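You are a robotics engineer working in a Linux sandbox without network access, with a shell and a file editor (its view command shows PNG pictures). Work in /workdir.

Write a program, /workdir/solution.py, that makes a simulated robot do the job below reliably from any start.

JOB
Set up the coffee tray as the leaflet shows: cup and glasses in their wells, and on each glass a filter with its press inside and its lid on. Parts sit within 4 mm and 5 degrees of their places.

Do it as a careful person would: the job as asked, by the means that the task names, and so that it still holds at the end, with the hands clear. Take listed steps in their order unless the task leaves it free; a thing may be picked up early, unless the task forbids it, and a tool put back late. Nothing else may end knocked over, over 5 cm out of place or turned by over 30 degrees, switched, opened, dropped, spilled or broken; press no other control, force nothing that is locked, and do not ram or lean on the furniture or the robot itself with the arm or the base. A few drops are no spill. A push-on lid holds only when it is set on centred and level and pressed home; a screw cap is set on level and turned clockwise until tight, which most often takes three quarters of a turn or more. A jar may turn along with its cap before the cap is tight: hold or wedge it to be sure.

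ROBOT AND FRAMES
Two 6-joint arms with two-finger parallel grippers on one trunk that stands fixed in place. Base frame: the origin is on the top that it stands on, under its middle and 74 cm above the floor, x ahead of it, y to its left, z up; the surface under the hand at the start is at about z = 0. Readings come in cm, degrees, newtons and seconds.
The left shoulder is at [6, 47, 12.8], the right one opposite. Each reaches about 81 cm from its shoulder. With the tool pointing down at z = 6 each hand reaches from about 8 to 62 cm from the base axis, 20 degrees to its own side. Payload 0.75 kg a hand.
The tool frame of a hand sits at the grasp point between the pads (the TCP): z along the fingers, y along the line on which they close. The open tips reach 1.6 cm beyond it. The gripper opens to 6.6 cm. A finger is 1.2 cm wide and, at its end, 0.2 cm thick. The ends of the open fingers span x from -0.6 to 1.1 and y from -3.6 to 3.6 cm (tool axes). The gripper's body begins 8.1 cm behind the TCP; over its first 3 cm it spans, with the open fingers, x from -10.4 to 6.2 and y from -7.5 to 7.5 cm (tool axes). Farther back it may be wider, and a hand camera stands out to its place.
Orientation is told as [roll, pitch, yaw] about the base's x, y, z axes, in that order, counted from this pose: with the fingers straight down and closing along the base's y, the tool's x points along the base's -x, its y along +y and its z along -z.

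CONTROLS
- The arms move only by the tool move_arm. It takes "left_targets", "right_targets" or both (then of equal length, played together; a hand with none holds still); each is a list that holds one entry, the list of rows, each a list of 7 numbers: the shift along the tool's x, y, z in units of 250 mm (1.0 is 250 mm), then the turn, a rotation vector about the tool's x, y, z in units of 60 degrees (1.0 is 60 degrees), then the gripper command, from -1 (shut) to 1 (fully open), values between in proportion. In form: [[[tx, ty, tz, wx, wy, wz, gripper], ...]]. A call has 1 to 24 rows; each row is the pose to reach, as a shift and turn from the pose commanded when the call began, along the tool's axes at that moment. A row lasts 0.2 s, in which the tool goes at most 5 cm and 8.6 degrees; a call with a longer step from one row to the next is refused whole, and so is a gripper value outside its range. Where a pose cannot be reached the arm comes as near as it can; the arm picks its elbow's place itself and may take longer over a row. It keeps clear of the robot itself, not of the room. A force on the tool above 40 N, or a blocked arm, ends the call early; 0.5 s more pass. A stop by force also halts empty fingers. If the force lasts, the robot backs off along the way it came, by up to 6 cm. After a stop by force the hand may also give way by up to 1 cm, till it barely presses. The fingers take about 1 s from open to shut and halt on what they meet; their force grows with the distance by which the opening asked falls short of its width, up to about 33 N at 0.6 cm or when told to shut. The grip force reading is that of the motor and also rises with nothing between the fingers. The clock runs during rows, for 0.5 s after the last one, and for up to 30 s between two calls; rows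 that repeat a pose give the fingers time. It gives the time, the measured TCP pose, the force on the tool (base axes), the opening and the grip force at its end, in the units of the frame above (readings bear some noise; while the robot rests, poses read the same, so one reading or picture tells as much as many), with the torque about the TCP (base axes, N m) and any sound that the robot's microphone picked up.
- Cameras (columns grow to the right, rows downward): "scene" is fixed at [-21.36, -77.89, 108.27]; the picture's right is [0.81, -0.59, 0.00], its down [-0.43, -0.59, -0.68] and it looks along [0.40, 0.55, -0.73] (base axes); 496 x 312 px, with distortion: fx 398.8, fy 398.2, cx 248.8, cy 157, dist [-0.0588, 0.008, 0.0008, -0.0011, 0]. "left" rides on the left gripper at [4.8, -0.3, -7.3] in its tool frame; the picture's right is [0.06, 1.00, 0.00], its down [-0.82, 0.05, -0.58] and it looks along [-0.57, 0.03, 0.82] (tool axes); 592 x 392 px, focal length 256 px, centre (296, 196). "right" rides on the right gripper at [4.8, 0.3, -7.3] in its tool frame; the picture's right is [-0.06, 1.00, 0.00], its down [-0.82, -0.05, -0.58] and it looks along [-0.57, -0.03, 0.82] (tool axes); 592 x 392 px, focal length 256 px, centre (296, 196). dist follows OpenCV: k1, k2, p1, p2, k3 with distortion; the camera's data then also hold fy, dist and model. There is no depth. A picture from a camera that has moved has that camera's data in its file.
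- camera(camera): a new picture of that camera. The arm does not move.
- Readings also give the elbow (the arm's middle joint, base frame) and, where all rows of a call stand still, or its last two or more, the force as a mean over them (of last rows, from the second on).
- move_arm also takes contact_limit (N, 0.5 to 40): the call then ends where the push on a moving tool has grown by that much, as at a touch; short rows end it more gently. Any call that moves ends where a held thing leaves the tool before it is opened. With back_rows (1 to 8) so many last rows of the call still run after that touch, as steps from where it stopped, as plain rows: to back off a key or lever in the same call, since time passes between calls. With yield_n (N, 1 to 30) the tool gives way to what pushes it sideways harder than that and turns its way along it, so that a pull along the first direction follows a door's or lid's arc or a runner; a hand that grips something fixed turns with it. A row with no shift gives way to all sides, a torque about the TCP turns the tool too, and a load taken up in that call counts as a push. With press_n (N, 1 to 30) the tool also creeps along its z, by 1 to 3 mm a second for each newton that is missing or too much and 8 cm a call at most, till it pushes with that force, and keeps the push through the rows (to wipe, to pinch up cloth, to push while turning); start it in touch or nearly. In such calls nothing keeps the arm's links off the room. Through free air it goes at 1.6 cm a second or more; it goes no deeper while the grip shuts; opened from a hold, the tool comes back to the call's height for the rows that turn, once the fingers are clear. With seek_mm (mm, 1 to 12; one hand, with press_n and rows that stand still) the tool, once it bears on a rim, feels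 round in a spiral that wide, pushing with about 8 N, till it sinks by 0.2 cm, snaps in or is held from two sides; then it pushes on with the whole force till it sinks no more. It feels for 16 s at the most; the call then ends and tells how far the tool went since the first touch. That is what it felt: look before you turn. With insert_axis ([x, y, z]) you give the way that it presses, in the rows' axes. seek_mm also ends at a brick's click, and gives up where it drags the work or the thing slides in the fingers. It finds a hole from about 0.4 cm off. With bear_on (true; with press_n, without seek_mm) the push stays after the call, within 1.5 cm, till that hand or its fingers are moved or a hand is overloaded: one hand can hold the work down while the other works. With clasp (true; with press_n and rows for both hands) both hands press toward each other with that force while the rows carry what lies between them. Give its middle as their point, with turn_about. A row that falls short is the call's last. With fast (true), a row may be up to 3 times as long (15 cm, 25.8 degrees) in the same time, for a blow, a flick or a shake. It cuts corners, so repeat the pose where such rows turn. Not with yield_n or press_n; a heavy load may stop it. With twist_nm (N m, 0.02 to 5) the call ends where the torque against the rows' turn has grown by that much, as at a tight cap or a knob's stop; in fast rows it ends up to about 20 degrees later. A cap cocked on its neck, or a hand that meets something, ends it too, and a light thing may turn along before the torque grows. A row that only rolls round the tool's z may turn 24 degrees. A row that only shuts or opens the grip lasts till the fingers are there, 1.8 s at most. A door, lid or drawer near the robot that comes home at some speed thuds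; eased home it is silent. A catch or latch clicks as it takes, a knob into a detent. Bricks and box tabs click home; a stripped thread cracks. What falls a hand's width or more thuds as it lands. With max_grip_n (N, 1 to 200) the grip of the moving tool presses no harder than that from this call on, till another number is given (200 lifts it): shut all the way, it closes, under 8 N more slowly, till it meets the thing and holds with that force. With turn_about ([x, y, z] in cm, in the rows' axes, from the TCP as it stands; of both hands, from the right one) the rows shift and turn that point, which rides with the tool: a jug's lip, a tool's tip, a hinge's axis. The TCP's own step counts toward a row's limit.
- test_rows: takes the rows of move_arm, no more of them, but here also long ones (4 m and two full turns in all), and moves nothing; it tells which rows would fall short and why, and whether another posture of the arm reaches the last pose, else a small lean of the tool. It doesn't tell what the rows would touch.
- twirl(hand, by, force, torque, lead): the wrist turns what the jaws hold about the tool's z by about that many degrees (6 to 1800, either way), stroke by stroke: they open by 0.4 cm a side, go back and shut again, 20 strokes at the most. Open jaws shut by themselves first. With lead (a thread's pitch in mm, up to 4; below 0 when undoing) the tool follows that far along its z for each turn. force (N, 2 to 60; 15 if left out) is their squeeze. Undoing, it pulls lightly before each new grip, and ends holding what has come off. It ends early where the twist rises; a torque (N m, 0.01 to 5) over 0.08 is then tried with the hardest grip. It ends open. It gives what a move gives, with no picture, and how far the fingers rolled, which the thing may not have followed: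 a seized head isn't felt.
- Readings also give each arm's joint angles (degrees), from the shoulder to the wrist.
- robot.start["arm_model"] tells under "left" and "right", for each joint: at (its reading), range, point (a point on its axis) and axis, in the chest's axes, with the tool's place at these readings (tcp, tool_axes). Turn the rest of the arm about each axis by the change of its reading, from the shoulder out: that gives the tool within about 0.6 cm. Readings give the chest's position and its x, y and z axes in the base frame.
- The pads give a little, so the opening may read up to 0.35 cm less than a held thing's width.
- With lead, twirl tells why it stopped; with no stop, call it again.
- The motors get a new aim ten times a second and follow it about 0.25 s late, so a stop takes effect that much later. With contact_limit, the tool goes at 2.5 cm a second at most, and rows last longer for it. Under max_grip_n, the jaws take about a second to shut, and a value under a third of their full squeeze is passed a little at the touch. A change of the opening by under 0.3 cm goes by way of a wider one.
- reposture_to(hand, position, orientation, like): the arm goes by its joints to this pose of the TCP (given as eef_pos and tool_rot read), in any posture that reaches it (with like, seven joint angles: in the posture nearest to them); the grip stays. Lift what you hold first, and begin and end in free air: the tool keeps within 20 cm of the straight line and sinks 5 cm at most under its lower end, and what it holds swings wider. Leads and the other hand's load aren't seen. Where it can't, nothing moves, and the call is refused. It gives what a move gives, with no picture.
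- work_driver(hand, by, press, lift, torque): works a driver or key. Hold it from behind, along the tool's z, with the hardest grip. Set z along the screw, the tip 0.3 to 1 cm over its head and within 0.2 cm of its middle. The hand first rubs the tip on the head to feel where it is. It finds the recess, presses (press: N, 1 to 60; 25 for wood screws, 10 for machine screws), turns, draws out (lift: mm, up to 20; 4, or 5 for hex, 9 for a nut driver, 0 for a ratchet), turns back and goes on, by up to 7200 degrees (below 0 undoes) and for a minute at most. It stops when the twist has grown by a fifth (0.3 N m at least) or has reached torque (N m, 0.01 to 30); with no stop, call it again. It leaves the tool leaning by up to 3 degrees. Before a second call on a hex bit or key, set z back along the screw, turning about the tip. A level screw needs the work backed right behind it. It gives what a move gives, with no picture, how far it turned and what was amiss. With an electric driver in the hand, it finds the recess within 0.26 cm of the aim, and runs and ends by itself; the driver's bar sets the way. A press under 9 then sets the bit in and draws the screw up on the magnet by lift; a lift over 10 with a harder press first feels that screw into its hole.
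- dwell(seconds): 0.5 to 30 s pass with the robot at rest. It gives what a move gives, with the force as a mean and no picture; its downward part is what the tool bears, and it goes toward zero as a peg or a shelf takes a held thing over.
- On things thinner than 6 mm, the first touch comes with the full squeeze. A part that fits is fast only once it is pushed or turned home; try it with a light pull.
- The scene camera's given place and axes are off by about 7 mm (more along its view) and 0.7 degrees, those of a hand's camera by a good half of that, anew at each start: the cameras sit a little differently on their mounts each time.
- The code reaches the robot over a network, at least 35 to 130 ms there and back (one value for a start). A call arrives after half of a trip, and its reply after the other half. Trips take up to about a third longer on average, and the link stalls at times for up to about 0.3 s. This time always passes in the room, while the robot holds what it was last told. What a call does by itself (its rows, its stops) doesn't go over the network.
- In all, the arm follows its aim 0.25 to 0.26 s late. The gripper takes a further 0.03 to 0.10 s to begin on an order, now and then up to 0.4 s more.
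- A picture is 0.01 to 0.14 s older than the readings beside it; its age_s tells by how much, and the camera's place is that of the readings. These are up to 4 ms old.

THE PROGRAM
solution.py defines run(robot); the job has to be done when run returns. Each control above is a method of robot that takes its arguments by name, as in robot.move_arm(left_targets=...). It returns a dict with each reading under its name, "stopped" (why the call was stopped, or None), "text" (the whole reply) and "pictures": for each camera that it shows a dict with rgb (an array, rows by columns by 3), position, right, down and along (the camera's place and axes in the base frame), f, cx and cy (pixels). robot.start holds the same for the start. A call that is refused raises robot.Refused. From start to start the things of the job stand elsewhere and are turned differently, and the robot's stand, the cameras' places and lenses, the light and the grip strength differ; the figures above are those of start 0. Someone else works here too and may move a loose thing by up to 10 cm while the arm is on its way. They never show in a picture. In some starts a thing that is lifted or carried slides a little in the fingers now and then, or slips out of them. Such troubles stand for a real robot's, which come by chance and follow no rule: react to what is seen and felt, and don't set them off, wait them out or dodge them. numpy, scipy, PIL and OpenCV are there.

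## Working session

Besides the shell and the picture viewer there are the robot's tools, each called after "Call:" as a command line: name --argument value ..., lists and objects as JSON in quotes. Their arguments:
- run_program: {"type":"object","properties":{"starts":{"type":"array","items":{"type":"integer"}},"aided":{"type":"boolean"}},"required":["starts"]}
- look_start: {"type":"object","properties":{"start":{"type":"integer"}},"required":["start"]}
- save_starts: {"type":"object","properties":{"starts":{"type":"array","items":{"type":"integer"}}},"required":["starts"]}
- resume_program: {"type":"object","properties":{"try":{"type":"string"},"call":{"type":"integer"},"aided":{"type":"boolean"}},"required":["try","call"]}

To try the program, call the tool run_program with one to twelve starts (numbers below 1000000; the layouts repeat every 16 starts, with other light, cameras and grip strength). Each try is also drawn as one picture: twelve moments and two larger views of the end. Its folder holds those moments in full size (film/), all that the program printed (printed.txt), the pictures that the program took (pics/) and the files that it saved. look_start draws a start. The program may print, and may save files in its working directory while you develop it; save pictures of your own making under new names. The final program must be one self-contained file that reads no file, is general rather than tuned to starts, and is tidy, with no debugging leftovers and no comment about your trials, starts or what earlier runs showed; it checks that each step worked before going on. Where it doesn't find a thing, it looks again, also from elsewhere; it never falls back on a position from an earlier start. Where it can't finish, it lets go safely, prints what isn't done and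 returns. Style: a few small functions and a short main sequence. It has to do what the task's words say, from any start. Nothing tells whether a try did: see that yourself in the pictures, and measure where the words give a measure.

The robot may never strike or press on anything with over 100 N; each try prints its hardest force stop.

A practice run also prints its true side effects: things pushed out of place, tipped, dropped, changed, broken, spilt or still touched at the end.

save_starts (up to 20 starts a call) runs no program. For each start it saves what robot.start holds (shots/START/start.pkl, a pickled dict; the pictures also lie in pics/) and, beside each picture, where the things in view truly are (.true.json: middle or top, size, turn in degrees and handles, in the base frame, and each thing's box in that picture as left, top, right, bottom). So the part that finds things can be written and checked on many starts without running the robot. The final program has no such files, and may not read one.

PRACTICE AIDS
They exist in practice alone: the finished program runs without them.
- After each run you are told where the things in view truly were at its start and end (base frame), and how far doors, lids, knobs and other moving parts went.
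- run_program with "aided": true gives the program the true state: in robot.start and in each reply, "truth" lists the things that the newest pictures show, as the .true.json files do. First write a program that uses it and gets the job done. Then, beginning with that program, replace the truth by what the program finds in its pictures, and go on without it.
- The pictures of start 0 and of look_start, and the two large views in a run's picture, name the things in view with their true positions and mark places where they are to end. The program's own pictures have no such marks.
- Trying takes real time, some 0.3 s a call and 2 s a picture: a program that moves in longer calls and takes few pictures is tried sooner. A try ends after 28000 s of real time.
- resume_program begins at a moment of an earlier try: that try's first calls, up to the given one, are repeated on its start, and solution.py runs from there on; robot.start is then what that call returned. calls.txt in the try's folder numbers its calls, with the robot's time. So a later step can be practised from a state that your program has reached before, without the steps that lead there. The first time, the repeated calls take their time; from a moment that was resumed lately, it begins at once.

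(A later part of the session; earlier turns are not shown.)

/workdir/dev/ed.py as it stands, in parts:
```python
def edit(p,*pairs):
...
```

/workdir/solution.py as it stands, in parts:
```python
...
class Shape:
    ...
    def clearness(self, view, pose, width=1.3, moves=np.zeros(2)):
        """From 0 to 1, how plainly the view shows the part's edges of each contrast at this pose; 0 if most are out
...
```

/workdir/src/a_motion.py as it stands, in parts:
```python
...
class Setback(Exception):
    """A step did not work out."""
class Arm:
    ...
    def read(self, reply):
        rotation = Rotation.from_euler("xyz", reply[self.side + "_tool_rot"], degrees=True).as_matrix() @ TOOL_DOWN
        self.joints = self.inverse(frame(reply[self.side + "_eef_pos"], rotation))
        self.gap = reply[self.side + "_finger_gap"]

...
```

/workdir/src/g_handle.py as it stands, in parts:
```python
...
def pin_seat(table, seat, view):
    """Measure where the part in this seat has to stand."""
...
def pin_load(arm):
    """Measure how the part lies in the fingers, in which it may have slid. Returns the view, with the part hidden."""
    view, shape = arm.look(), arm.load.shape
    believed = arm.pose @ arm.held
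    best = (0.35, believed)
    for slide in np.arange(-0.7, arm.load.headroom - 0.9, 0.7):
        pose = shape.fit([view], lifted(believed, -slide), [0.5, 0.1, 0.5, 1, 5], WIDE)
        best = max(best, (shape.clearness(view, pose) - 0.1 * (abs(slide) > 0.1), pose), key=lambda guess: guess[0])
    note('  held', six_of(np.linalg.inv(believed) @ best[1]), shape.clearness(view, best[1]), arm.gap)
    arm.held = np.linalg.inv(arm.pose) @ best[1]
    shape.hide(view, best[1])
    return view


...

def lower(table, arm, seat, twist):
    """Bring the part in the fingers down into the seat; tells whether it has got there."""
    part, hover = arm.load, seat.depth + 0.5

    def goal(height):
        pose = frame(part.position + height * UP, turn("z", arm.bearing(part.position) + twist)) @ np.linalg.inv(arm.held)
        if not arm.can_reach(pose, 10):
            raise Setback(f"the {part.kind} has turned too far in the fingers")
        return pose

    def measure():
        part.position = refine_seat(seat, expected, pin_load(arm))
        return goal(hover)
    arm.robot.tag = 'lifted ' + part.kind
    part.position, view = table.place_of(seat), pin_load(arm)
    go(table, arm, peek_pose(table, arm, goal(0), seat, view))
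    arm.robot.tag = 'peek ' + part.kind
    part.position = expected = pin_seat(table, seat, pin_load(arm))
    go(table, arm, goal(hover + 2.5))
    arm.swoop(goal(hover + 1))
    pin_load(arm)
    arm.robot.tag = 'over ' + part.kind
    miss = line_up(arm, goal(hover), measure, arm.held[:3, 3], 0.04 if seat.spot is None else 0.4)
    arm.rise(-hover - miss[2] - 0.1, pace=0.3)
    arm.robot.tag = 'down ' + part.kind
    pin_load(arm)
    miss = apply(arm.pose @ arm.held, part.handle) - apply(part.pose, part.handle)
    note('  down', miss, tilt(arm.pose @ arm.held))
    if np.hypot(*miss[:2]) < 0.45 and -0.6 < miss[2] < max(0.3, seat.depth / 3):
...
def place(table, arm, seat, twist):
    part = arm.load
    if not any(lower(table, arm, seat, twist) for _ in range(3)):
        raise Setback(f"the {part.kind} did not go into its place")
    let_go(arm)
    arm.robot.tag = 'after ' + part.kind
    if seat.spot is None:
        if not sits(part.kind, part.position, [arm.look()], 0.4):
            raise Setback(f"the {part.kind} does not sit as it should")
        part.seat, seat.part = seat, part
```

```bash
cd /workdir && cat src/h_rescue.py src/i_main.py src/rec.py && cat build.sh final.py dev/ed.py
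```

```text
# ---------------------------------------------------------------- parts that have fallen

MOST_LEAN = 42
TILTS = {"cup": (15, 75), "glass": (12, 86), "filter": (35, 108), "press": (38, 116), "lid": (55, 135)}
#       up to the first tilt a part falls back onto its foot; at the second it lies at rest


def circle(table, place):
    """Close pictures of a place from those sides from which nothing hides it."""
    own = [part for part in table.parts if np.hypot(*(part.position - place)[:2]) < 2]

    def will_do(arm, pose):
        ray = np.linspace(place, apply(pose, arm.mount[:3, 3]), 20)[2:]
        return table.room(arm, [pose], hand_points(OPEN_GAP)) > MARGIN and table.gaps(ray, own).min() > 0.8

    def tour(arm):
        stops = []
        for twist, lean in ((-125, 10), (-65, 12), (0, -15), (0, 12), (65, 12), (125, 10)):
            facing = tool_pose(place, arm.bearing(place) + twist, lean)
            poses = [facing @ frame([2, 0, -distance]) for distance in (11, 15, 19, 24)]
            stops += [pose for pose in poses if will_do(arm, pose)][:1]
        return stops if len(stops) < 6 else stops[1:-1]
    arm = max(table.arms, key=lambda arm: 30 * min(len(tour(arm)), 4) - np.linalg.norm(place - arm.shoulder))
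    views = []
    for pose in tour(arm):
        go(table, arm, pose)
        views.append(arm.look())
    go(table, arm, home(arm))
    return views


def rough_poses(shape, views, place):
    """For many directions of its axis, where near this place the part suits the views best: upright, and the likeliest."""
    shifts = np.mgrid[-3:3.1:0.5, -3:3.1:0.5, 0:1.7:0.8].reshape(3, -1).T
    guesses = []
    for slant in range(0, 181, 18):
        for yaw in np.linspace(0, 360, int(19 * np.sin(np.radians(slant))) + 1, endpoint=False):
            pose = frame(np.zeros(3), turn("z", yaw) @ turn("y", slant)) @ frame(-shape.height / 2 * UP)
            pose = frame(place - apply(pose, shape.hull)[:, 2].min() * UP) @ pose
            scores = sum(shape.clearness(view, pose, 4, view.project(place + shifts) - view.project(place)) for view in views)
            guesses.append((scores.max(), frame(shifts[scores.argmax()]) @ pose))
    return [pose for _, pose in guesses[:1] + sorted(guesses[1:], key=lambda guess: -guess[0])[:9]]


def size_up(table, kind, views, place):
    """The pose of the part near this place, however it lies; None if the views show none."""
    shape = SHAPES[kind]

    def rests(pose):
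        hull = apply(pose, shape.hull)
        on_tray = np.all(np.abs(apply(np.linalg.inv(tray_pose(table.tray)), hull)[:, :2]) < TRAY_HALF - 0.7, axis=1)
        steady = hull[:, 2].min() < 0.7 and np.abs(tilt(pose) - [0, TILTS[kind][1], 180]).min() < 15
        return np.min(hull[:, 2] - 0.7 * on_tray) > -0.7 and (steady or table.gaps(hull).min() < 0.7)
    guesses = [frame(place)] + rough_poses(shape, views, place)
    poses = [shape.fit(views, pose, [0.5, 0.5, 0.5, 10, 10], (9, 7, 5, 4, 3)) for pose in guesses]
    plainness, pose = max(((rests(pose) * shape.plainness(views, pose), pose) for pose in poses), key=lambda guess: guess[0])
    note('  size', place, plainness, pose[:3, 3], tilt(pose), pose)
    return pose if plainness > 0.42 else None


def odd_places(table, shape, views):
    """Places where the views show something of this size that is no wood and no known thing, the plainest first."""
    xs, ys = np.arange(0, 72, 0.5), np.arange(-62, 62, 0.5)
    places = np.dstack([*np.meshgrid(xs, ys), np.zeros((len(ys), len(xs)))])
    hide(views, table.parts)
    pale = np.nan_to_num(shade_map(views, xs, ys, 2.5, lambda colour: colour[..., GREY] / 0.2 - 0.3))
    pale *= table.gaps(places.reshape(-1, 3) + 5.5 * UP, table.parts).reshape(pale.shape) > 3.8
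    score = cv2.GaussianBlur(pale, (0, 0), 1.1 * shape.radius) - 1.6 * cv2.GaussianBlur(pale, (0, 0), 14)
    score /= 1 + np.sum((places[..., :2] - table.tray[:2]) ** 2, axis=2) / 40 ** 2
    peaks = (score >= cv2.dilate(score, np.ones((17, 17)))) & (score > 0.04)
    return list(places[peaks][np.argsort(-score[peaks])][:4])


def resting_pose(arm, spot, twist, lean):
    """The pose of the hand in which what it holds just touches the table at this spot."""
    hand = tool_pose(spot, arm.bearing(spot) + twist, lean)
    hull = apply(hand @ arm.held, arm.load.shape.hull)
    return frame(spot - [*hull[:, :2].mean(axis=0), hull[:, 2].min()]) @ hand


def put_down(table, arm):
    """Put what the hand holds on a free spot of the table: on its foot if the hand can turn it that far, else
    on its side and crosswise, where it can be gripped better."""
    arm.robot.tag = 'putting ' + arm.load.kind
    pin_load(arm)
    part, upright, (rights, rests) = arm.load, upright_lean(arm.held), TILTS[arm.load.kind]
    part.position, stands = (arm.pose @ arm.held)[:3, 3], abs(upright) < MOST_LEAN + rights and not pinched(arm.held)
    lean = np.clip(upright if stands else upright - np.sign(upright) * rests, -MOST_LEAN, MOST_LEAN)
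    best = (-np.inf,)
    for spot, twist in product(table.free_spots(part), (0, 45, -45, 90, -90, 120, -120) if stands else (90, -90)):
        goal = resting_pose(arm, spot, twist, lean)
        room = table.room(arm, [goal, lifted(goal, 8)], hand_points(OPEN_GAP), [part])
        if room > best[0]:
            room = min(room, table.route(arm, arm.pose, lifted(goal, 3), outer_points(arm), [part])[1])
            best = max(best, (room, spot, twist), key=lambda way: way[0])
        if best[0] > 1.2:
            break
    note('put down', part.kind, upright, lean, best)
    go(table, arm, lifted(resting_pose(arm, *best[1:], lean), 3))
    pin_load(arm)
    goal = resting_pose(arm, *best[1:], lean)
    arm.swoop(lifted(goal, 0.8))
    arm.rise((goal - arm.pose)[2, 3], pace=0.3)
    let_go(arm)
    table.parts.remove(part)
    table.parts.append(Part(part.kind, best[1]))


def best_grip(table, part):
    """The least costly grip on a part that leans or lies, as (arm, twist, lean)."""
    azimuth, ways = np.degrees(np.arctan2(part.rotation[1, 2], part.rotation[0, 2])), [(np.inf, None, 0, 0)]
    steepest = 45 if part.width < 2 else 115 if 2 * part.shape.radius > OPEN_GAP else 180
    for arm, yaw, lean in product(table.arms, azimuth + np.arange(0, 360, 15), range(-MOST_LEAN, MOST_LEAN + 1, 7)):
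        twist = wrap(yaw - arm.bearing(part.position))
        held = np.linalg.inv(grasp_pose(arm, part, part.position, twist, lean)) @ part.pose
        upright, by_edge = abs(upright_lean(held)), part.handle[:2].any()
        if pinched(held) if by_edge else abs(held[1, 2]) < 0.08 and upright < steepest:
            cost = crowding(table, arm, part, part.position, twist, lean) + (lean / 60) ** 2 + (twist / 120) ** 2
            stays_down = upright > MOST_LEAN + TILTS[part.kind][0] - 2
            cost += -10 * abs(held[1, 2]) if by_edge else (upright / 40) ** 2 + 20 * stays_down
            ways.append((cost + table.failures.count((part.kind, arm, lean)), arm, twist, lean))
    return min(ways, key=lambda way: way[0])[1:]


def stand_up(table, part):
    """Grip a part that leans or lies across its axis, from the side of its top, and put it down anew. Where there is
    no room for that, it is taken into the open by its edge."""
    arm, twist, lean = best_grip(table, part)
    if arm is None and part.kind in PINCHES and 60 < tilt(part.pose) < 150:
        part.grip_by_edge()
        arm, twist, lean = best_grip(table, part)
    if arm is None:
        raise Setback(f"the {part.kind} has fallen where it cannot be gripped")
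    note('stand up', part.kind, tilt(part.pose), arm.side, twist, lean)
    table.failures.append((part.kind, arm, lean))
    pick(table, arm, part, twist, lean)
    put_down(table, arm)
    withdraw(table)


def withdraw(table):
    """Empty the hands and bring them home."""
    for arm in table.arms:
        if arm.load:
            put_down(table, arm)
        if np.linalg.norm((arm.pose - home(arm))[:3, 3]) > 4:
            arm.grip(max(arm.gap_asked, min(arm.gap + 1.0, OPEN_GAP)))
            if arm.can_reach(lifted(arm.pose, 4)):
                arm.rise(4)
            arm.gap_asked = OPEN_GAP
            go(table, arm, home(arm))


def look_over(table, place):
    """Close views of a place; where that is on the tray, they also tell where the tray is."""
    table.arms[0].robot.tag = 'circle'
    views = circle(table, place + 2.5 * UP)
    if views and np.hypot(*(place - table.tray)[:2]) < TRAY_HALF[0]:
        hide(views, table.parts)
        tray, good, seen = fit_tray(views, table.tray, [1, 1, 2, 0.2])
        table.put_tray(tray[:3] if good > 0.4 * seen else table.tray)
    for view in views:
        view.hide_fingers()
    hide(views, [part for part in table.parts if np.hypot(*(part.position - place)[:2]) > 2])
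    return views


def examine(table, kind, place, expected=None, regrips=3):
    """Look closely for a part of this kind at a place. It may have dropped into a seat, or need standing up."""
    views, cup = look_over(table, place), table.seats[0].part
    if not views:
        return
    if cup and any(cup.shape.coloured(view, cup.pose) for view in views):
        hide(views, [cup])          # its tea shows, so nothing lies on it
    if expected:
        table.parts.remove(expected)
    for seat in table.open_seats():
        position = table.place_of(seat)
        near = seat.kind == kind and np.hypot(*(position - place)[:2]) < 4
        if near and sits(kind, position, views, 0.6 if kind == "press" else 0.35):
            seat.part = Part(kind, position)
            seat.part.seat = seat
            return table.parts.append(seat.part)
    pose = size_up(table, kind, views, place)
    if pose is not None and tilt(pose) < 4:
        table.parts.append(Part(kind, pose[:3, 3]))
    elif pose is not None and regrips:
        table.parts.append(Part(kind, pose[:3, 3], pose[:3, :3]))
        stand_up(table, table.parts[-1])
        examine(table, kind, table.parts[-1].position, table.parts[-1], regrips - 1)


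def recover(table, shift):
    """After a setback: look the table over again, and find the parts whose turn it is, wherever they have got to."""
    withdraw(table)
    table.arms[0].robot.tag = 'again'
    views, seats = look_again(table, shift), table.open_seats()
    if not seats:
        return
    kind, cup = seats[0].kind, table.seats[0].part
    places = [table.place_of(seat) for seat in seats] + ([cup.position + 3 * UP] if cup else [])
    places += odd_places(table, SHAPES[kind], views)
    for part in table.loose(kind):
        examine(table, kind, part.position, part)
    for place in sorted(places, key=lambda place: sum(np.linalg.norm(place - other) < 3 for other in table.searched)):
        known = [part for part in table.parts if part.kind == kind]
        if len(known) < COUNTS[kind] and all(np.hypot(*(part.position - place)[:2]) > 3 for part in known):
            table.searched.append(place)
            examine(table, kind, place)


# ---------------------------------------------------------------- the job

def choose(table):
    """The part to move next and its seat, paired so that all of its kind get there most easily."""
    seats = table.open_seats()
    parts = table.loose(seats[0].kind)
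    if len(parts) < len(seats):
        raise Setback(f"a {seats[0].kind} was not found")
    order = min(parts, parts[::-1], key=lambda order: sum(min(plan_move(table, *pair).cost, 30) for pair in zip(order, seats)))
    return order[0], seats[0]


def move_next(table):
    part, seat = choose(table)
    stop = next_stop(table, part, seat)
    plan = plan_move(table, part, stop)
    if plan.arm is None:
        raise Setback(f"the {part.kind} is out of reach")
    note(part.kind, plan.arm.side, plan.lean, plan.first_twist, plan.last_twist, plan.cost, stop.spot)
    for arm in table.arms:
        if arm is not plan.arm and np.linalg.norm((arm.pose - home(arm))[:3, 3]) > 4:
            go(table, arm, home(arm))
    try:
        pick(table, plan.arm, part, plan.first_twist, plan.lean)
        plan.arm.robot.carrying(part)
        place(table, plan.arm, stop, plan.last_twist)
    except Setback:
        table.failures.append((part.kind, plan.arm, plan.lean))
        raise


def check_tray(table):
    """See that the cup and the lids, and so all under them, are still in their places."""
    for seat in table.seats:
        if seat.kind in ("cup", "lid"):
            views = look_over(table, table.place_of(seat))
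            if views and not sits(seat.kind, table.place_of(seat), views, 1.0):
                table.doubt(seat)
                raise Setback(f"the {seat.kind} is no longer in its place")


def give_up(table):
    """Let go as safely as can be, and tell what is not done."""
    for _ in range(3 if table.leaflet is not None else 0):
        try:
            withdraw(table)
        except Setback as setback:
            print(setback)
    for arm in table.arms:
        if arm.load:
            arm.load = None
            with suppress(Setback):
                arm.grip(OPEN_GAP)
    print("Not in place:", ", ".join(seat.kind for seat in table.seats if not seat.part) or "none, but the last check failed")


def run(robot):
    table = Table([Arm(robot, side) for side in ("left", "right")])
    robot.table = table
    for shift in (0, 10, -10) * 5:          # each new attempt looks from other places
        try:
            if table.leaflet is None:
                first_look(table, shift)
                robot.state = [arm.errors for arm in table.arms]
            else:
                recover(table, shift)
            while table.open_seats():
                move_next(table)
            withdraw(table)
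            check_tray(table)
            note('DONE')
            return print("The tray is set.")
        except Setback as setback:
            note('SETBACK', setback)
            print(setback)
    give_up(table)


import pickle, traceback
import io
class Log:
    def __init__(self): self.f = open('log.pkl', 'wb'); self.f.write(b'\x80\x03]'); self.n = 0
    def __len__(self): return self.n
    def append(self, item):
        b = io.BytesIO(); p = pickle.Pickler(b, 3); p.fast = True; p.dump(item); self.f.write(b.getvalue()[2:-1] + b'a'); self.n += 1
class Recorder:
    def __init__(self, robot):
        self._r = robot; self.start = robot.start; self.Refused = robot.Refused; self.log = Log(); self.log.append(('start', {}, robot.start)); self.tag = 'survey'; self.state = None
        self.truth = robot.start.get('truth'); self.drop = None; self.table = None; self.dropped = []
    def __getattr__(self, name):
        f = getattr(self._r, name)
        def call(**kw):
            if name == 'move_arm' and self.drop is not None:
                for row in list(kw.values())[0][0]:
                    self.drop[0] -= 1
                    if -4 < self.drop[0] <= 0: row[6] = min(1, 2 * (self.drop[1] + 0.7) / 6.6 - 1)
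                if self.drop[0] <= -3: self.drop = None
            o = f(**kw); t = self.table
            known = t and name == 'camera' and t.tray is not None and (t.tray.copy(), t.leaflet, [(p.kind, p.position.copy(), p.seat and t.seats.index(p.seat)) for p in t.parts])
            self.log.append((name, dict(kw, tag=self.tag, state=self.state, known=known), o)); self.truth = o.get('truth', self.truth); return o
        return call
    chance = 0.0; kinds = ('cup', 'glass', 'filter', 'press', 'lid'); span = (3, 36)
    def carrying(self, part):
        rng = np.random.default_rng([len(self.log), int(1000 * abs(self.start['left_eef_pos'][0]))])
        self.drop = None
        if part.kind in self.kinds and self.dropped.count(part.kind) < 1 and rng.random() < self.chance:
            self.dropped.append(part.kind); self.drop = [int(rng.uniform(*self.span)), part.width]; note('drop', self.drop)
    def dump(self):
        self.log.f.write(b'.'); self.log.f.close()
NOTES = []
def note(*a): NOTES.append('%d ' % len(REC.log) + ' '.join(str(np.round(x, 2) if isinstance(x, (float, np.ndarray)) else x) for x in a))
body = run
def run(robot):
    global REC
    np.set_printoptions(suppress=True, linewidth=200)
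    REC = robot = Recorder(robot)
    try: body(robot)
    except Exception: note(traceback.format_exc()); print(traceback.format_exc()[-300:])
    finally: robot.dump(); open('notes.txt', 'w').write('\n'.join(NOTES))
RELAY = False
plain_next_stop = next_stop
RELAYED = []
def next_stop(table, part, seat):
    if not RELAY or part.kind in RELAYED:
        return plain_next_stop(table, part, seat)
    RELAYED.append(part.kind)
    best = (np.inf, seat)
    for spot in table.free_spots(part)[::3]:
        if np.linalg.norm(spot - part.position) < 12: continue
        stop = Seat(part.kind, spot=spot)
        cost = plan_move(table, part, stop).cost + plan_move(table, Part(part.kind, spot), seat).cost + 3
        best = min(best, (cost, stop), key=lambda way: way[0])
    return best[1]
cd /workdir; cat src/[a-i]_*.py src/rec.py > solution.py
"""Builds the program without the logging."""
import glob, re, sys
text = ''.join(open(f).read() for f in sorted(glob.glob('/workdir/src/[a-i]_*.py')))
text = re.sub(r'(?m)^ *(note\(|\S*robot\.(tag|table|state) = |\S*robot\.carrying\().*\n', '', text)
open(sys.argv[1], 'w').write(text)
def edit(p,*pairs):
    s=open(p).read()
    for a,b in pairs:
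        if isinstance(a,tuple):
            i=s.index(a[0]); j=s.index(a[1],i) if a[1] else len(s); s=s[:i]+b+s[j:]
        else:
            assert s.count(a)==1,(p,a,s.count(a)); s=s.replace(a,b)
    open(p,'w').write(s)
```

```bash
cd /workdir && cat dev/t52.py; cat dev/ev.py; cat dev/nt.sh; cat dev/end.py; cat dev/pm.py; ls runs | tail -30
```

```text
import glob,re,numpy as np,collections
rows=[]
for f in sorted(glob.glob('runs/0[123]*/notes.txt')):
    r=int(f.split('/')[1][:3])
    if r<18: continue
    kind=None; L=open(f).read().split('\n'); rescue=False
    for k,l in enumerate(L):
        m=re.match(r'\d+ (cup|glass|filter|press|lid) (left|right) (\S+)',l)
        if m: kind=m[1]; lean=float(m[3]); first=True; rescue=False
        if 'stand up' in l or 'SETBACK' in l: rescue=True
        m=re.match(r'(\d+)   held \[(.*)\] (\S+) ',l)
        if m and not rescue:
            x=np.array(m[2].split(),float); nxt=L[k+1].split()[1] if k+1<len(L) and len(L[k+1].split())>1 else ''
            rows.append((f.split('/')[1],int(m[1]),kind,lean,first,nxt,x,float(m[3]))); first=False
print(len(rows))
for kind in ('cup','glass','filter','press','lid'):
    R=[r for r in rows if r[2]==kind]; c=np.array([r[7] for r in R]); d=np.array([r[7] for r in R if r[5]=='down'])
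    print(kind,len(R),'clear pct',np.percentile(c,[.5,1,3,10,50]).round(2),'down',np.sort(d)[:8])
print('jumps'); 
for r in rows:
    if np.linalg.norm(r[6][:3])>(.45 if r[4] else .3) and r[0]!='032_start94': print(*r[:6],r[6],r[7])
print('weak',collections.Counter((r[0],r[2],r[3]) for r in rows if r[7]<.36))
print('=====')
for kind in ('cup','glass','filter','press','lid'):
    R=[r for r in rows if r[2]==kind and r[0]!='032_start94']
    print(kind,'peek',np.sort([r[7] for r in R if r[5] in('pin','tray')])[:10],'lifted',np.sort([r[7] for r in R if r[4]])[:6])
    print('   side steps',[(r[0],r[1],r[6][0].item(),r[6][2].item(),r[7]) for r in sorted([r for r in R if not r[4] and r[7]<.55],key=lambda r:-abs(r[6][0]))[:6]])
for f in sorted(glob.glob('runs/0[123]*/notes.txt')):
    if int(f.split('/')[1][:3])<18: continue
    L=open(f).read().split('\n')
    for k,l in enumerate(L):
        m=re.match(r'\d+ (cup|glass|filter|press|lid) (left|right) (\S+)',l)
        if m: kind=m[1]; lean=m[3]
        if '  down [' in l and ' held ' in L[k+1] and 'room' in L[k+2]: print(f.split('/')[1],kind,lean,l,'| then',L[k+1].split()[-2],L[k+3].split()[-2])
"""judge aided runs from the last truth of every thing"""
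import sys,glob,pickle,numpy as np
Z={'green tea cup':.8,'coffee glass':.8,'coffee filter':7.9,'filter press':10.5,'filter lid':13.05}
C={'green tea cup':3.0,'coffee glass':4.7,'coffee filter':10.8,'filter press':12.4,'filter lid':14.7}
def judge(run):
    log=pickle.load(open(run+'/log.pkl','rb')); notes=open(run+'/notes.txt').read().split('\n'); seen={}
    T=[t for l in log if l[0]=='camera' for t in l[2].get('truth',[])]
    tr=[t for t in T if t['name']=='coffee tray']
    if not tr: return 'unaided'
    tr=tr[-1]; a=np.radians(tr['yaw']); R=np.array([[np.cos(a),-np.sin(a)],[np.sin(a),np.cos(a)]]); W=[tr['centre'][:2]+R@w for w in ((8.5,1),(-8.5,1),(0,-2.8))]
    for t in T:
        if t['name'] in Z and abs(t['centre'][2]-C[t['name']])<1.2:
            d=[np.hypot(*(w-t['centre'][:2])) for w in W]; k=int(np.argmin(d))
            if d[k]<1.5: seen[k,list(Z).index(t['name'])]=(d[k],t['centre'][2]-C[t['name']],t['tilt'])
    return '%d '%len(seen)+' '.join('%s%.1f%s'%('cgfpl'[k[1]],10*v[0],'' if abs(v[1])<.16 and v[2]<2 else '(dz%.1f t%d)'%v[1:]) for k,v in sorted(seen.items()))+' | '+'; '.join(n.replace('SETBACK the','') for n in notes if 'SETBACK' in n or 'Error' in n)[:150]
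for pat in sys.argv[1:]:
    for r in sorted([r[:-10] for r in glob.glob('/workdir/runs/%s_*/notes.txt'%pat)],key=lambda r:int(r.split('start')[1])): print(r.split('start')[-1],judge(r))
# nt.sh run a b [exclude]
grep -v '^ *\[' /workdir/runs/$1/notes.txt | awk -v a=$2 -v b=$3 '$1>=a && $1<=b' | grep -v "room\|support\|box${4:+\\|$4}" | sed 's/\[\[.*//; s/np.float64//g; s/  */ /g' | cut -c1-${W:-110}
"""offsets (mm) from lines: start tx ty yaw | g f l | g f l | cup   (x y z each)"""
import sys,numpy as np
for l in sys.stdin:
    v=[float(x) for x in l.replace('|',' ').replace(',',' ').split()]
    if not v: continue
    s,tx,ty,yaw=v[:4]; P=np.array(v[4:]).reshape(-1,3); a=np.radians(yaw); R=np.array([[np.cos(a),-np.sin(a)],[np.sin(a),np.cos(a)]])
    W=np.array([[tx,ty]+R@w for w in ((8.5,1),(-8.5,1),(0,-2.8))])
    d=[np.hypot(*(W-p[:2]).T).min()*10 for p in P]; dz=[10*np.abs(p[2]-np.array([3,4.7,10.8,14.7])).min() for p in P]
    print(int(s),len(P),np.round(d,1),'max %.1f mm, dz %.1f'%(max(d),max(dz)))
"""montage of the picture taken after each press was let go; stdin as for end.py"""
import sys,glob,json,numpy as np,cv2
tiles=[]
for l in sys.stdin:
    v=[float(x) for x in l.replace('|',' ').split()]
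    if not v: continue
    s=int(v[0]); run=glob.glob('/workdir/runs/%s_start%d'%(sys.argv[1],s))[0]; F=np.array(v[1:]).reshape(2,2)
    calls=[c.split() for c in open(run+'/calls.txt')]; seq=''.join('C' if c[3].startswith('camera') else 'M' for c in calls)
    J=sorted([j for j in glob.glob(run+'/pics/*.json') if '/000_' not in j],key=lambda j:int(j.split('/')[-1].split('_')[0])); assert len(J)==seq.count('C')
    for f in F:
        hits=[]
        for i in range(4,len(seq)):
            if seq[i-4:i+1]!='CMMMC': continue
            for j in [J[seq[:i].count('C')]]:
                c=json.load(open(j)); d=np.r_[f,12.5]-c['position']
                if np.hypot(*d[:2])<14 and c['position'][2]>22:
                    u=c['f']*np.array([d@c['right'],d@c['down']])/(d@c['along'])+[c['cx'],c['cy']]
                    if abs(u[0]-296)<40: hits.append((j,u))
        last=seq.rfind('CMMMC',0,len(seq)-22); print(s,[h[0].split('/')[-1][:3] for h in hits]); hits=[h for h in hits if J.index(h[0])<seq[:len(seq)-int(sys.argv[2])].count('C')]
        j,u=hits[-2]; im=cv2.imread(j[:-4]+'png'); t=cv2.resize(cv2.getRectSubPix(im,(130,130),tuple(map(float,u))),(200,200),interpolation=cv2.INTER_CUBIC)
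        cv2.putText(t,'%d #%s'%(s,j.split('/')[-1][:3]),(3,14),0,.5,(0,255,255),1); tiles.append(t)
while len(tiles)%6: tiles.append(0*tiles[0])
cv2.imwrite('/workdir/v.png',np.vstack([np.hstack(tiles[i:i+6]) for i in range(0,len(tiles),6)]))
029_start104
029_start111
029_start61
029_start73
029_start82
029_start83
029_start84
029_start85
029_start86
029_start87
029_start88
029_start89
030_start112
030_start113
030_start114
030_start115
030_start116
030_start117
030_start118
030_start119
030_start120
030_start121
030_start122
030_start123
032_start90
032_start91
032_start92
032_start93
032_start94
032_start95
```

```bash
cd /workdir && python3 dev/t52.py | cut -c1-260; grep -n "press" runs/032_start94/notes.txt | head -20
```

```text
6223
cup 751 clear pct [0.52 0.53 0.54 0.58 0.68] down [0.52 0.53 0.53 0.54 0.54 0.54 0.55 0.55]
glass 1449 clear pct [0.03 0.27 0.51 0.66 0.82] down [0.47 0.54 0.61 0.61 0.62 0.62 0.63 0.66]
filter 1368 clear pct [0.57 0.64 0.72 0.87 0.95] down [0.6  0.6  0.66 0.68 0.7  0.72 0.73 0.75]
press 1312 clear pct [0.   0.   0.   0.04 0.54] down [0. 0. 0. 0. 0. 0. 0. 0.]
lid 1343 clear pct [0.03 0.08 0.44 0.55 0.67] down [0.03 0.03 0.03 0.03 0.14 0.38 0.38 0.41]
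jumps
018_start17 184 filter 0.0 True room [-0.01 -0.01 -0.45 -0.08  0.3  -0.  ] 0.97
018_start18 77 cup 0.0 False tray [-0.01  0.01  0.7   0.22  0.27  0.  ] 0.72
018_start18 197 glass 0.0 False tray [ 0.08  0.08 -1.43  0.57 -0.82  0.  ] 0.8
018_start18 318 press 8.0 False pin [-0.09  0.01 -0.54  0.06 -2.   -0.  ] 0.58
018_start19 319 lid 0.0 False pin [-0.   -0.02 -0.5  -0.17  0.    0.  ] 0.79
018_start21 161 filter 8.0 False held [ 0.06 -0.01 -0.48 -0.19 -0.17 -0.  ] 0.88
018_start23 275 lid 0.0 True room [ 0.31 -0.01 -0.44 -0.01  0.44 -0.  ] 0.74
018_start27 164 filter 0.0 False held [-0.03 -0.02 -0.39 -0.1   0.28 -0.  ] 0.95
018_start27 197 filter 0.0 False refine [-0.02 -0.01 -0.42 -0.08  0.24 -0.  ] 0.86
019_start30 145 cup 24.0 False down [ 0.35  0.02 -0.09  0.03 -2.08  0.  ] 0.59
019_start30 147 cup 24.0 False room [-0.32 -0.01  0.1  -0.01  2.01 -0.  ] 0.62
019_start30 156 cup 24.0 False down [ 0.38  0.02 -0.08  0.09 -2.43  0.  ] 0.54
019_start30 158 cup 24.0 False room [-0.37 -0.01  0.09  0.01  2.38  0.  ] 0.62
019_start30 181 cup 24.0 False down [ 0.44  0.01 -0.12  0.01 -2.39  0.  ] 0.58
019_start30 268 cup 24.0 False down [ 0.43 -0.   -0.13  0.04 -2.26 -0.  ] 0.57
019_start30 319 glass 16.0 False down [-0.31 -0.    0.03 -0.04  3.17  0.  ] 0.72
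019_start32 121 glass 0.0 False refine [ 0.55 -0.04  0.01 -0.43 -5.34 -0.  ] 0.74
019_start32 125 glass 0.0 False refine [ 0.54 -0.05  0.03 -0.46 -5.41  0.  ] 0.69
019_start32 133 glass 0.0 False down [-0.53 -0.01  0.08 -0.12  5.48 -0.  ] 0.82
019_start32 135 glass 0.0 False room [ 0.32 -0.03  0.02 -0.24 -3.18  0.  ] 0.8
020_start40 487 lid 0.0 True room [ 0.18 -0.02 -0.82 -0.16 -2.25  0.  ] 0.84
020_start42 84 cup 0.0 False refine [-0.04 -0.01  0.48  0.01 -0.09 -0.  ] 0.68
020_start42 88 cup 0.0 False refine [ 0.04 -0.02  0.45  0.21 -0.39 -0.  ] 0.66
020_start43 303 lid 8.0 False pin [-0.02 -0.01 -0.67 -0.05 -0.44  0.  ] 0.78
020_start44 149 cup 0.0 False refine [-0.06  0.02  0.54 -0.1  -0.56  0.  ] 0.71
020_start44 242 filter 0.0 False pin [-0.   -0.02 -0.31 -0.16  0.35 -0.  ] 0.94
021_start49 220 filter 0.0 False room [-0.08  0.01 -0.5   0.11  1.52 -0.  ] 0.97
021_start56 423 lid 0.0 True room [ 0.32  0.01 -0.51 -0.04 -0.61 -0.  ] 0.7
025_start52 82 cup 0.0 False held [-0.32 -0.01  0.09 -0.07  3.72 -0.  ] 0.7
025_start54 486 press 16.0 False pin [-0.06  0.   -0.41  0.01 -0.09 -0.  ] 0.55
025_start55 172 filter 0.0 False pin [ 0.03  0.01 -0.39 -0.11  0.1   0.  ] 0.95
025_start55 459 lid 0.0 True room [ 0.49 -0.02 -0.32  0.08 -3.78 -0.  ] 0.75
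025_start60 109 glass 16.0 False tray [ 0.18  0.04  0.39  0.36 -1.41 -0.  ] 0.48
026_start65 81 cup 0.0 False SETBACK [-0.1   0.07 -2.3  -0.09  0.18 -0.  ] 0.91
026_start65 225 filter 0.0 False SETBACK [-0.14 -0.04 -2.31  0.3   0.16  0.  ] 0.97
026_start66 201 glass 0.0 False refine [-0.39  0.08 -0.9   0.5   7.56  0.  ] 0.71
026_start68 114 glass 0.0 False refine [-0.66 -0.07 -0.93 -0.73 12.48  0.  ] 0.81
026_start71 223 filter 0.0 False held [-0.01 -0.04 -0.31 -0.56  0.4  -0.  ] 0.96
026_start71 225 filter 0.0 False refine [-0.03 -0.02 -0.33 -0.17  0.75 -0.  ] 0.97
026_start71 491 lid 0.0 True room [ 0.41 -0.02 -0.59  0.01 -0.45 -0.  ] 0.7
027_start61 681 lid 0.0 False held [ 0.01  0.   -0.42  0.02 -0.28 -0.  ] 0.62
027_start61 1212 lid 16.0 False refine [ 0.02  0.01 -0.42  0.01 -0.52 -0.  ] 0.75
027_start73 77 cup 0.0 True room [ 0.13 -0.02 -0.47 -0.16 -2.15  0.  ] 0.71
027_start73 218 press 8.0 False held [-0.01  0.01 -0.5   0.1  -0.81 -0.  ] 0.65
027_start73 309 lid 0.0 False refine [-0.15  0.03 -0.3   0.   -0.24 -0.  ] 0.41
027_start73 311 lid 0.0 False refine [ 0.24 -0.01 -0.39  0.21 -0.7  -0.  ] 0.5
027_start75 106 glass 0.0 False tray [ 0.06  0.14 -1.89  0.93 -0.62  0.  ] 0.72
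027_start75 163 filter 0.0 False pin [-0.01 -0.   -0.73  0.06  0.88 -0.  ] 0.92
027_start76 371 press 0.0 False held [ 0.   -0.   -0.37  0.03 -1.39  0.  ] 0.37
027_start76 404 press 0.0 False pin [-0.02  0.04 -0.37  0.2  -1.31 -0.  ] 0.72
027_start77 168 glass 0.0 True room [ 0.47 -0.1  -1.58 -0.75 -3.59  0.  ] 0.86
027_start77 173 glass 0.0 False held [-0.05  0.1   0.4   0.77  0.71  0.  ] 0.85
027_start77 248 filter 0.0 False refine [-0.01  0.01 -0.64  0.21  0.78 -0.  ] 0.94
027_start79 326 lid 8.0 False held [ 0.01 -0.   -0.68 -0.    0.36  0.  ] 0.63
029_start104 245 glass 0.0 False held [-0.14 -0.02  0.53 -0.08  1.97 -0.  ] 0.64
029_start111 168 glass 16.0 False tray [ 0.26  0.03  0.19  0.18 -3.19 -0.  ] 0.47
029_start61 78 cup 0.0 False tray [-0.05 -0.03 -0.49 -0.15  0.48 -0.  ] 0.69
029_start61 230 filter 0.0 False pin [-0.03  0.01 -0.41  0.19  0.54  0.  ] 0.95
029_start73 359 lid 0.0 False pin [-0.    0.01 -0.31  0.08  0.22 -0.  ] 0.79
029_start82 313 press 8.0 False refine [ 0.01 -0.   -0.44  0.04 -1.2  -0.  ] 0.52
029_start87 303 lid 0.0 True room [ 0.43  0.   -0.6   0.04 -0.85  0.  ] 0.7
029_start89 219 press 8.0 False pin [-0.03 -0.   -0.47  0.13 -0.19  0.  ] 0.7
032_start95 133 glass 0.0 False room [ 0.03  0.25 -2.29  1.74 -0.07 -0.  ] 0.95
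032_start95 267 filter 0.0 False refine [-0.05 -0.02 -0.51 -0.26  1.07  0.  ] 0.93
weak Counter({('032_start94', 'press', 24.0): 17, ('018_start23', 'lid', 0.0): 12, ('029_start88', 'press', 0.0): 9, ('029_start87', 'press', 0.0): 8, ('018_start24', 'press', 0.0): 7, ('019_start28', 'press', 0.0): 7, ('019_start32', 'press', 0.0): 7, ('027_s
=====
cup peek [0.53 0.55 0.55 0.56 0.57 0.58 0.58 0.58 0.59 0.59] lifted [0.51 0.52 0.52 0.53 0.53 0.54]
   side steps [('019_start30', 156, 0.38, -0.08, 0.54), ('019_start37', 144, 0.11, 0.01, 0.53), ('020_start40', 158, -0.08, 0.1, 0.54), ('021_start53', 107, -0.08, 0.1, 0.54), ('021_start56', 108, -0.08, 0.06, 0.53), ('019_start37', 138, -0.05, 0.05, 0.52)]
glass peek [0.   0.01 0.03 0.03 0.03 0.24 0.25 0.25 0.27 0.39] lifted [0.02 0.02 0.03 0.03 0.15 0.25]
   side steps [('029_start111', 168, 0.26, 0.19, 0.47), ('025_start60', 109, 0.18, 0.39, 0.48), ('018_start27', 133, 0.08, 0.12, 0.44), ('019_start32', 137, -0.03, 0.0, 0.54), ('019_start32', 252, -0.03, 0.0, 0.54), ('018_start26', 110, -0.02, 0.01, 0.54)]
filter peek [0.   0.7  0.76 0.77 0.82 0.84 0.84 0.84 0.86 0.87] lifted [0.84 0.86 0.88 0.88 0.89 0.91]
   side steps [('027_start78', 175, 0.03, -0.01, 0.51), ('026_start69', 414, 0.0, -0.0, 0.0)]
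press peek [0.44 0.46 0.47 0.48 0.48 0.49 0.49 0.5  0.5  0.5 ] lifted [0.58 0.64 0.65 0.65 0.66 0.67]
   side steps [('020_start45', 265, -0.21, 0.19, 0.43), ('032_start92', 349, -0.1, 0.14, 0.51), ('020_start40', 437, -0.09, 0.07, 0.43), ('020_start40', 439, 0.09, -0.04, 0.37), ('020_start40', 435, 0.08, -0.01, 0.39), ('027_start78', 234, 0.08, -0.07, 0.47)]
lid peek [0.   0.01 0.04 0.42 0.42 0.46 0.47 0.49 0.5  0.51] lifted [0.56 0.6  0.61 0.61 0.61 0.63]
   side steps [('027_start73', 311, 0.24, -0.39, 0.5), ('027_start73', 309, -0.15, -0.3, 0.41), ('018_start24', 497, 0.07, 0.11, 0.46), ('019_start36', 320, -0.07, 0.05, 0.49), ('021_start56', 428, -0.07, 0.12, 0.38), ('025_start52', 457, -0.05, 0.06, 0.5)]
018_start21 lid 0 302   down [ 0.07  0.03 -0.31] 0.31 | then 0.78 0.78
018_start21 lid 0 317   down [-0.06 -0.   -0.32] 0.21 | then 0.77 0.79
018_start23 lid 0 288   down [-0.02 -0.05 -0.45] 0.09 | then 0.23 0.68
018_start24 cup 0 170   down [0.11 0.16 0.82] 0.34 | then 0.68 0.69
019_start20 lid 0 298   down [-0.01  0.03  0.36] 1.94 | then 0.76 0.73
019_start28 press 0 276   down [0.08 0.3  0.21] 1.01 | then 0.5 0.74
019_start30 cup 24 145   down [ 0.27  0.39 -0.06] 2.61 | then 0.62 0.63
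019_start30 cup 24 156   down [ 0.22  0.38 -0.07] 2.29 | then 0.62 0.63
019_start30 cup 24 268   down [ 0.28  0.45 -0.07] 2.29 | then 0.61 0.62
019_start30 glass 16 319   down [0.08 0.06 0.96] 1.46 | then 0.8 0.7
019_start32 glass 0 133   down [-0.42 -0.65  0.86] 3.52 | then 0.8 0.54
021_start50 press 0 419   down [0.   0.16 0.3 ] 0.25 | then 0.53 0.66
021_start53 cup 0 117   down [ 0.05 -0.02  0.73] 0.65 | then 0.55 0.61
027_start80 glass 0 115   down [0.01 0.09 0.75] 0.79 | then 0.9 0.77
032_start93 cup 0 127   down [0.03 0.06 0.32] 0.38 | then 0.71 0.72
032_start94 press 24 341   down [-0.14 -0.    1.91] 1.49 | then 0.0 0.0
032_start94 press 24 356   down [0.18 0.26 1.89] 2.46 | then 0.0 0.03
10:64   support press 1.9
14:64   support press 0.83
16:64 first [ 44.42   7.97 273.24] [59.  1. -8.] [('filter', [47.7, -17.2]), ('cup', [23.2, -11.5]), ('filter', [16.5, 15.2]), ('lid', [39.4, 32.2]), ('press', [34.5, -22.7]), ('glass', [51.6, 36.5]), ('glass', [40.3, -40.5]), ('lid', [36.4, -31.3]), ('press', [49.5, 49.5])]
199:281 press right 0 0 0 1.65 [ 44. -12.   0.]
202:286   pin press [-0.01  0.02 -0.  ] 0.71
204:288   pin press [ 0.03 -0.03 -0.01] 0.8
206:290   pin press [-0.04  0.    0.02] 0.79
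208:292   pin press [ 0.03  0.03 -0.04] 0.86
220:307 press right 24 0 0 4.07 None
222:311   pin press [ 0.03  0.01 -0.03] 0.75
224:313   pin press [ 0.01 -0.    0.03] 0.78
226:315   pin press [0.   0.01 0.01] 0.77
297:377   sits press [0. 0. 0.] 0.0 0.0
298:377 SETBACK the press does not sit as it should
303:419   support press 1.39
304:419 again [ 44.51   8.03 273.2 ] [('lid', [39.4, 32.3]), ('lid', [36.3, -31.2]), ('press', [49.5, 49.5])]
319:437   sits press [ 0.   -0.01  0.  ] 0.01 0.0
355:471 SETBACK a press was not found
359:509   support press 0.49
360:509 again [ 44.58   8.08 273.17] [('lid', [39.4, 32.3]), ('lid', [36.3, -31.2]), ('press', [49.4, 49.5])]
```

```bash
cd /workdir && W=130 sh dev/nt.sh 032_start94 305 380
```

```text
307 press right 24 0 0 4.07 None
311 pin press [ 0.03 0.01 -0.03] 0.75
311 over 0 [0.18 0.15 1.3 ]
313 pin press [ 0.01 -0. 0.03] 0.78
313 over 1 [-0.02 -0.04 0.1 ]
315 pin press [0. 0.01 0.01] 0.77
315 miss [-0.06 0.04 -0.07]
318 held [ 0.09 0.01 0.24 0.11 -0.79 -0. ] 0.7 1.04
320 held [ 0.11 0.02 -0.13 0.08 -1.04 -0. ] 0.4 1.04
320 pin filter [ 0.1 0.16 -0.03] 0.69
323 held [-0.01 -0.04 0.07 -0.03 -1.13 0. ] 0.39 1.04
325 held [-0.71 0.02 0.41 0.25 2.36 -0. ] 0.4 1.04
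325 refine [-0.04 -0.11 0.01] 13
325 over 0 [-0.5 -0.4 0.04]
327 held [-0. 0. 0. 0. -0. 0.] 0.29 1.04
327 refine [-0.04 -0.13 0. ] 29
327 over 1 [0.05 0.08 0.73]
329 held [-0.52 0.01 0.28 0.06 1.67 0. ] 0.37 1.04
329 refine [ 0.04 -0.01 0.03] 12
329 over 2 [-0.4 -0.5 0.13]
331 held [ 0. 0. 0. 0. 0. -0.] 0.21 1.04
331 refine [-0.05 -0.11 -0.01] 27
331 over 3 [0.16 0.02 0.24]
333 held [ 0. -0. -0. -0. -0. 0.] 0.0 1.04
333 refine [0.03 0.03 0.02] 32
333 over 4 [-0.01 0.06 0.57]
335 held [-0. 0. 0. 0. -0. -0.] 0.0 1.04
335 refine [0.04 0.02 0.03] 27
335 over 5 [0.02 0.06 0.57]
337 held [ 0. 0. 0. -0. 0. -0.] 0.02 1.04
337 refine [0.11 0.11 0.04] 28
337 over 6 [ 0.02 -0.05 0.57]
339 held [-0.69 -0.01 -0.1 -0.03 4.33 0. ] 0.36 1.04
339 refine [0.03 0.01 0.01] 7
339 over 7 [-0.35 -0.42 0.34]
341 held [ 0. 0. -0. 0. 0. 0.] 0.04 1.04
341 down [-0.14 -0. 1.91] 1.49
343 held [ 0. 0. 0. -0. -0. 0.] 0.0 1.04
345 held [ 0. 0. 0. -0. -0. 0.] 0.0 1.04
345 pin filter [-0.29 -0.1 -0.01] 0.8
348 held [ 0. -0. 0. -0. 0. -0.] 0.02 1.04
350 held [ 0. 0. -0. 0. -0. 0.] 0.02 1.04
350 refine [-0.02 0.07 0. ] 2
350 over 0 [0.25 0.01 0.46]
352 held [ 0. 0. 0. -0. 0. -0.] 0.13 1.04
352 refine [0.02 0.01 0. ] 2
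352 over 1 [0.01 0.14 0.23]
354 held [ 0. 0. 0. -0. 0. -0.] 0.06 1.04
354 refine [ 0.04 -0.05 0. ] 3
354 over 2 [0.04 0.02 0.24]
356 held [-0. 0. 0. -0. -0. -0.] 0.02 1.04
356 down [0.18 0.26 1.89] 2.46
358 held [ 0. 0. 0. 0. 0. -0.] 0.0 1.04
360 held [ 0. -0. 0. -0. 0. -0.] 0.03 1.04
360 pin filter [ 0.06 -0.07 -0.01] 0.81
363 held [-0.71 -0.04 -0.52 -0.25 4.9 -0. ] 0.4 1.04
365 held [-0.4 -0.03 -0.25 -0.23 2.95 -0. ] 0.39 1.04
365 refine [ 0.01 -0. 0. ] 1
365 over 0 [-0.32 -0.3 0.08]
367 held [-0.58 -0.01 0.12 -0.2 6.42 -0. ] 0.45 1.04
367 refine [0. 0. 0.] 0
367 over 1 [-0.28 -0.33 0.13]
369 held [-0.43 0.03 0.11 0.14 3.96 0. ] 0.36 1.04
369 refine [0. 0. 0.] 0
369 over 2 [-0.24 -0.42 0.01]
371 held [ 0. 0. 0. -0. 0. -0.] 0.2 1.04
371 refine [0. 0. 0.] 0
371 over 3 [ 0.04 -0. 0.04]
373 held [ 0. 0. -0. 0. -0. 0.] 0.02 1.04
373 down [0.1 0.1 0.35] 0.86
377 sits press [0. 0. 0.] 0.0 0.0
377 SETBACK the press does not sit as it should
```

```bash
cd /workdir && grep -n "self.load\|self.held" src/a_motion.py && sed -n '/^class Arm/,/def pose/p' src/a_motion.py | head -60
```

```text
91:        self.load, self.held = None, None      # the part in the fingers, and its pose in the tool's frame
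160:            if self.load and self.gap < self.load.width - 0.6:
161:                lost, self.load = self.load, None
class Arm:
    """One arm. All its poses are true poses: the readings put right by the calibration."""

    def __init__(self, robot, side):
        self.robot, self.side, self.sign = robot, side, 1 if side == "right" else -1
        start = robot.start
        self.shoulder = np.add(start["chest position"], start["arm_model"][side]["point"][1])
        self.errors = np.zeros(12)        # joint offsets, then the camera's shift and turn on its mount
        self.gap_asked = OPEN_GAP
        self.load, self.held = None, None      # the part in the fingers, and its pose in the tool's frame
        self.read(start)
        self.mount = np.linalg.inv(self.forward(self.joints)) @ camera_pose(start["pictures"][side])

    def forward(self, q):
        rotation = turn("z", self.sign * q[0]) @ turn("y", q[1])
        position = self.shoulder + rotation @ UPPER_ARM
        rotation = rotation @ turn("y", q[2] - 90)
        position = position + FOREARM * rotation[:, 0]
        rotation = rotation @ turn("x", self.sign * q[3]) @ turn("y", q[4]) @ turn("x", self.sign * q[5])
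        return frame(position + HAND * rotation[:, 0], rotation @ WRIST_TO_TOOL)

    def inverse(self, pose):
        wrist = pose[:3, 3] - HAND * pose[:3, 2] - self.shoulder
        upper, span = np.linalg.norm(UPPER_ARM), np.linalg.norm(wrist)
        cosines = [(span ** 2 - upper ** 2 - FOREARM ** 2) / (2 * upper * FOREARM),
                   (span ** 2 + upper ** 2 - FOREARM ** 2) / (2 * upper * span)]
        bend, lift = np.degrees(np.arccos(np.clip(cosines, -1, 1)))
        swing, drop, crook = np.degrees(np.arctan2([wrist[1], np.hypot(*wrist[:2]), UPPER_ARM[0]],
                                                   [wrist[0], wrist[2], UPPER_ARM[2]]))
        m = (turn("z", swing) @ turn("y", drop - lift + bend - 90)).T @ pose[:3, :3] @ WRIST_TO_TOOL.T
        roll, pitch, spin = np.degrees(np.arctan2([m[1, 0], np.hypot(*m[1:, 0]), m[0, 1]], [-m[2, 0], m[0, 0], m[0, 2]]))
        return np.array([self.sign * swing, drop - lift - crook, bend + crook, self.sign * roll, pitch, self.sign * spin])

    def joints_for(self, pose):
        return self.inverse(pose) - self.errors[:6]

    def can_reach(self, pose, slack=0):
        q = self.joints_for(pose)
        return bool(np.all((q > JOINT_LOW - slack) & (q < JOINT_HIGH + slack)))

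    @property
    def pose(self):
```

```bash
cd /workdir && cp -r src dev/src_v2 && python3 - <<'E'
exec(open('dev/ed.py').read())
edit('src/a_motion.py',("""its pose in the tool's frame
        self.read(start)""","""its pose in the tool's frame
        self.sees_load = False
        self.read(start)"""))
edit('src/g_handle.py',
("""        best = max(best, (shape.clearness(view, pose) - 0.1 * (abs(slide) > 0.1), pose), key=lambda guess: guess[0])
""","""        doubt = 0.1 * (abs(slide) > 0.1) + 0.3 * np.hypot(*(pose - believed)[:2, 3])       # parts seldom slide sideways
        best = max(best, (shape.clearness(view, pose) - doubt, pose), key=lambda guess: guess[0])
"""),
("""    arm.held = np.linalg.inv(arm.pose) @ best[1]
""","""    arm.held, arm.sees_load = np.linalg.inv(arm.pose) @ best[1], shape.clearness(view, best[1]) > 0.25
"""),
("def lower(table, arm, seat, twist):","def lower(table, arm, seat, twist, again):"),
("""    part.position = expected = pin_seat(table, seat, pin_load(arm))
""","""    part.position = expected = pin_seat(table, seat, pin_load(arm))
    if again and not arm.sees_load:
        raise Setback(f"the {part.kind} no longer lies in the fingers as it did")
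"""),
("any(lower(table, arm, seat, twist) for _ in range(3))","any(lower(table, arm, seat, twist, again) for again in (False, True, True))"))
E
sh build.sh && sed -i 's/^RELAY = False/RELAY = True/' solution.py && python3 -c "import ast;ast.parse(open('solution.py').read())"
```

```text
(no output)
```

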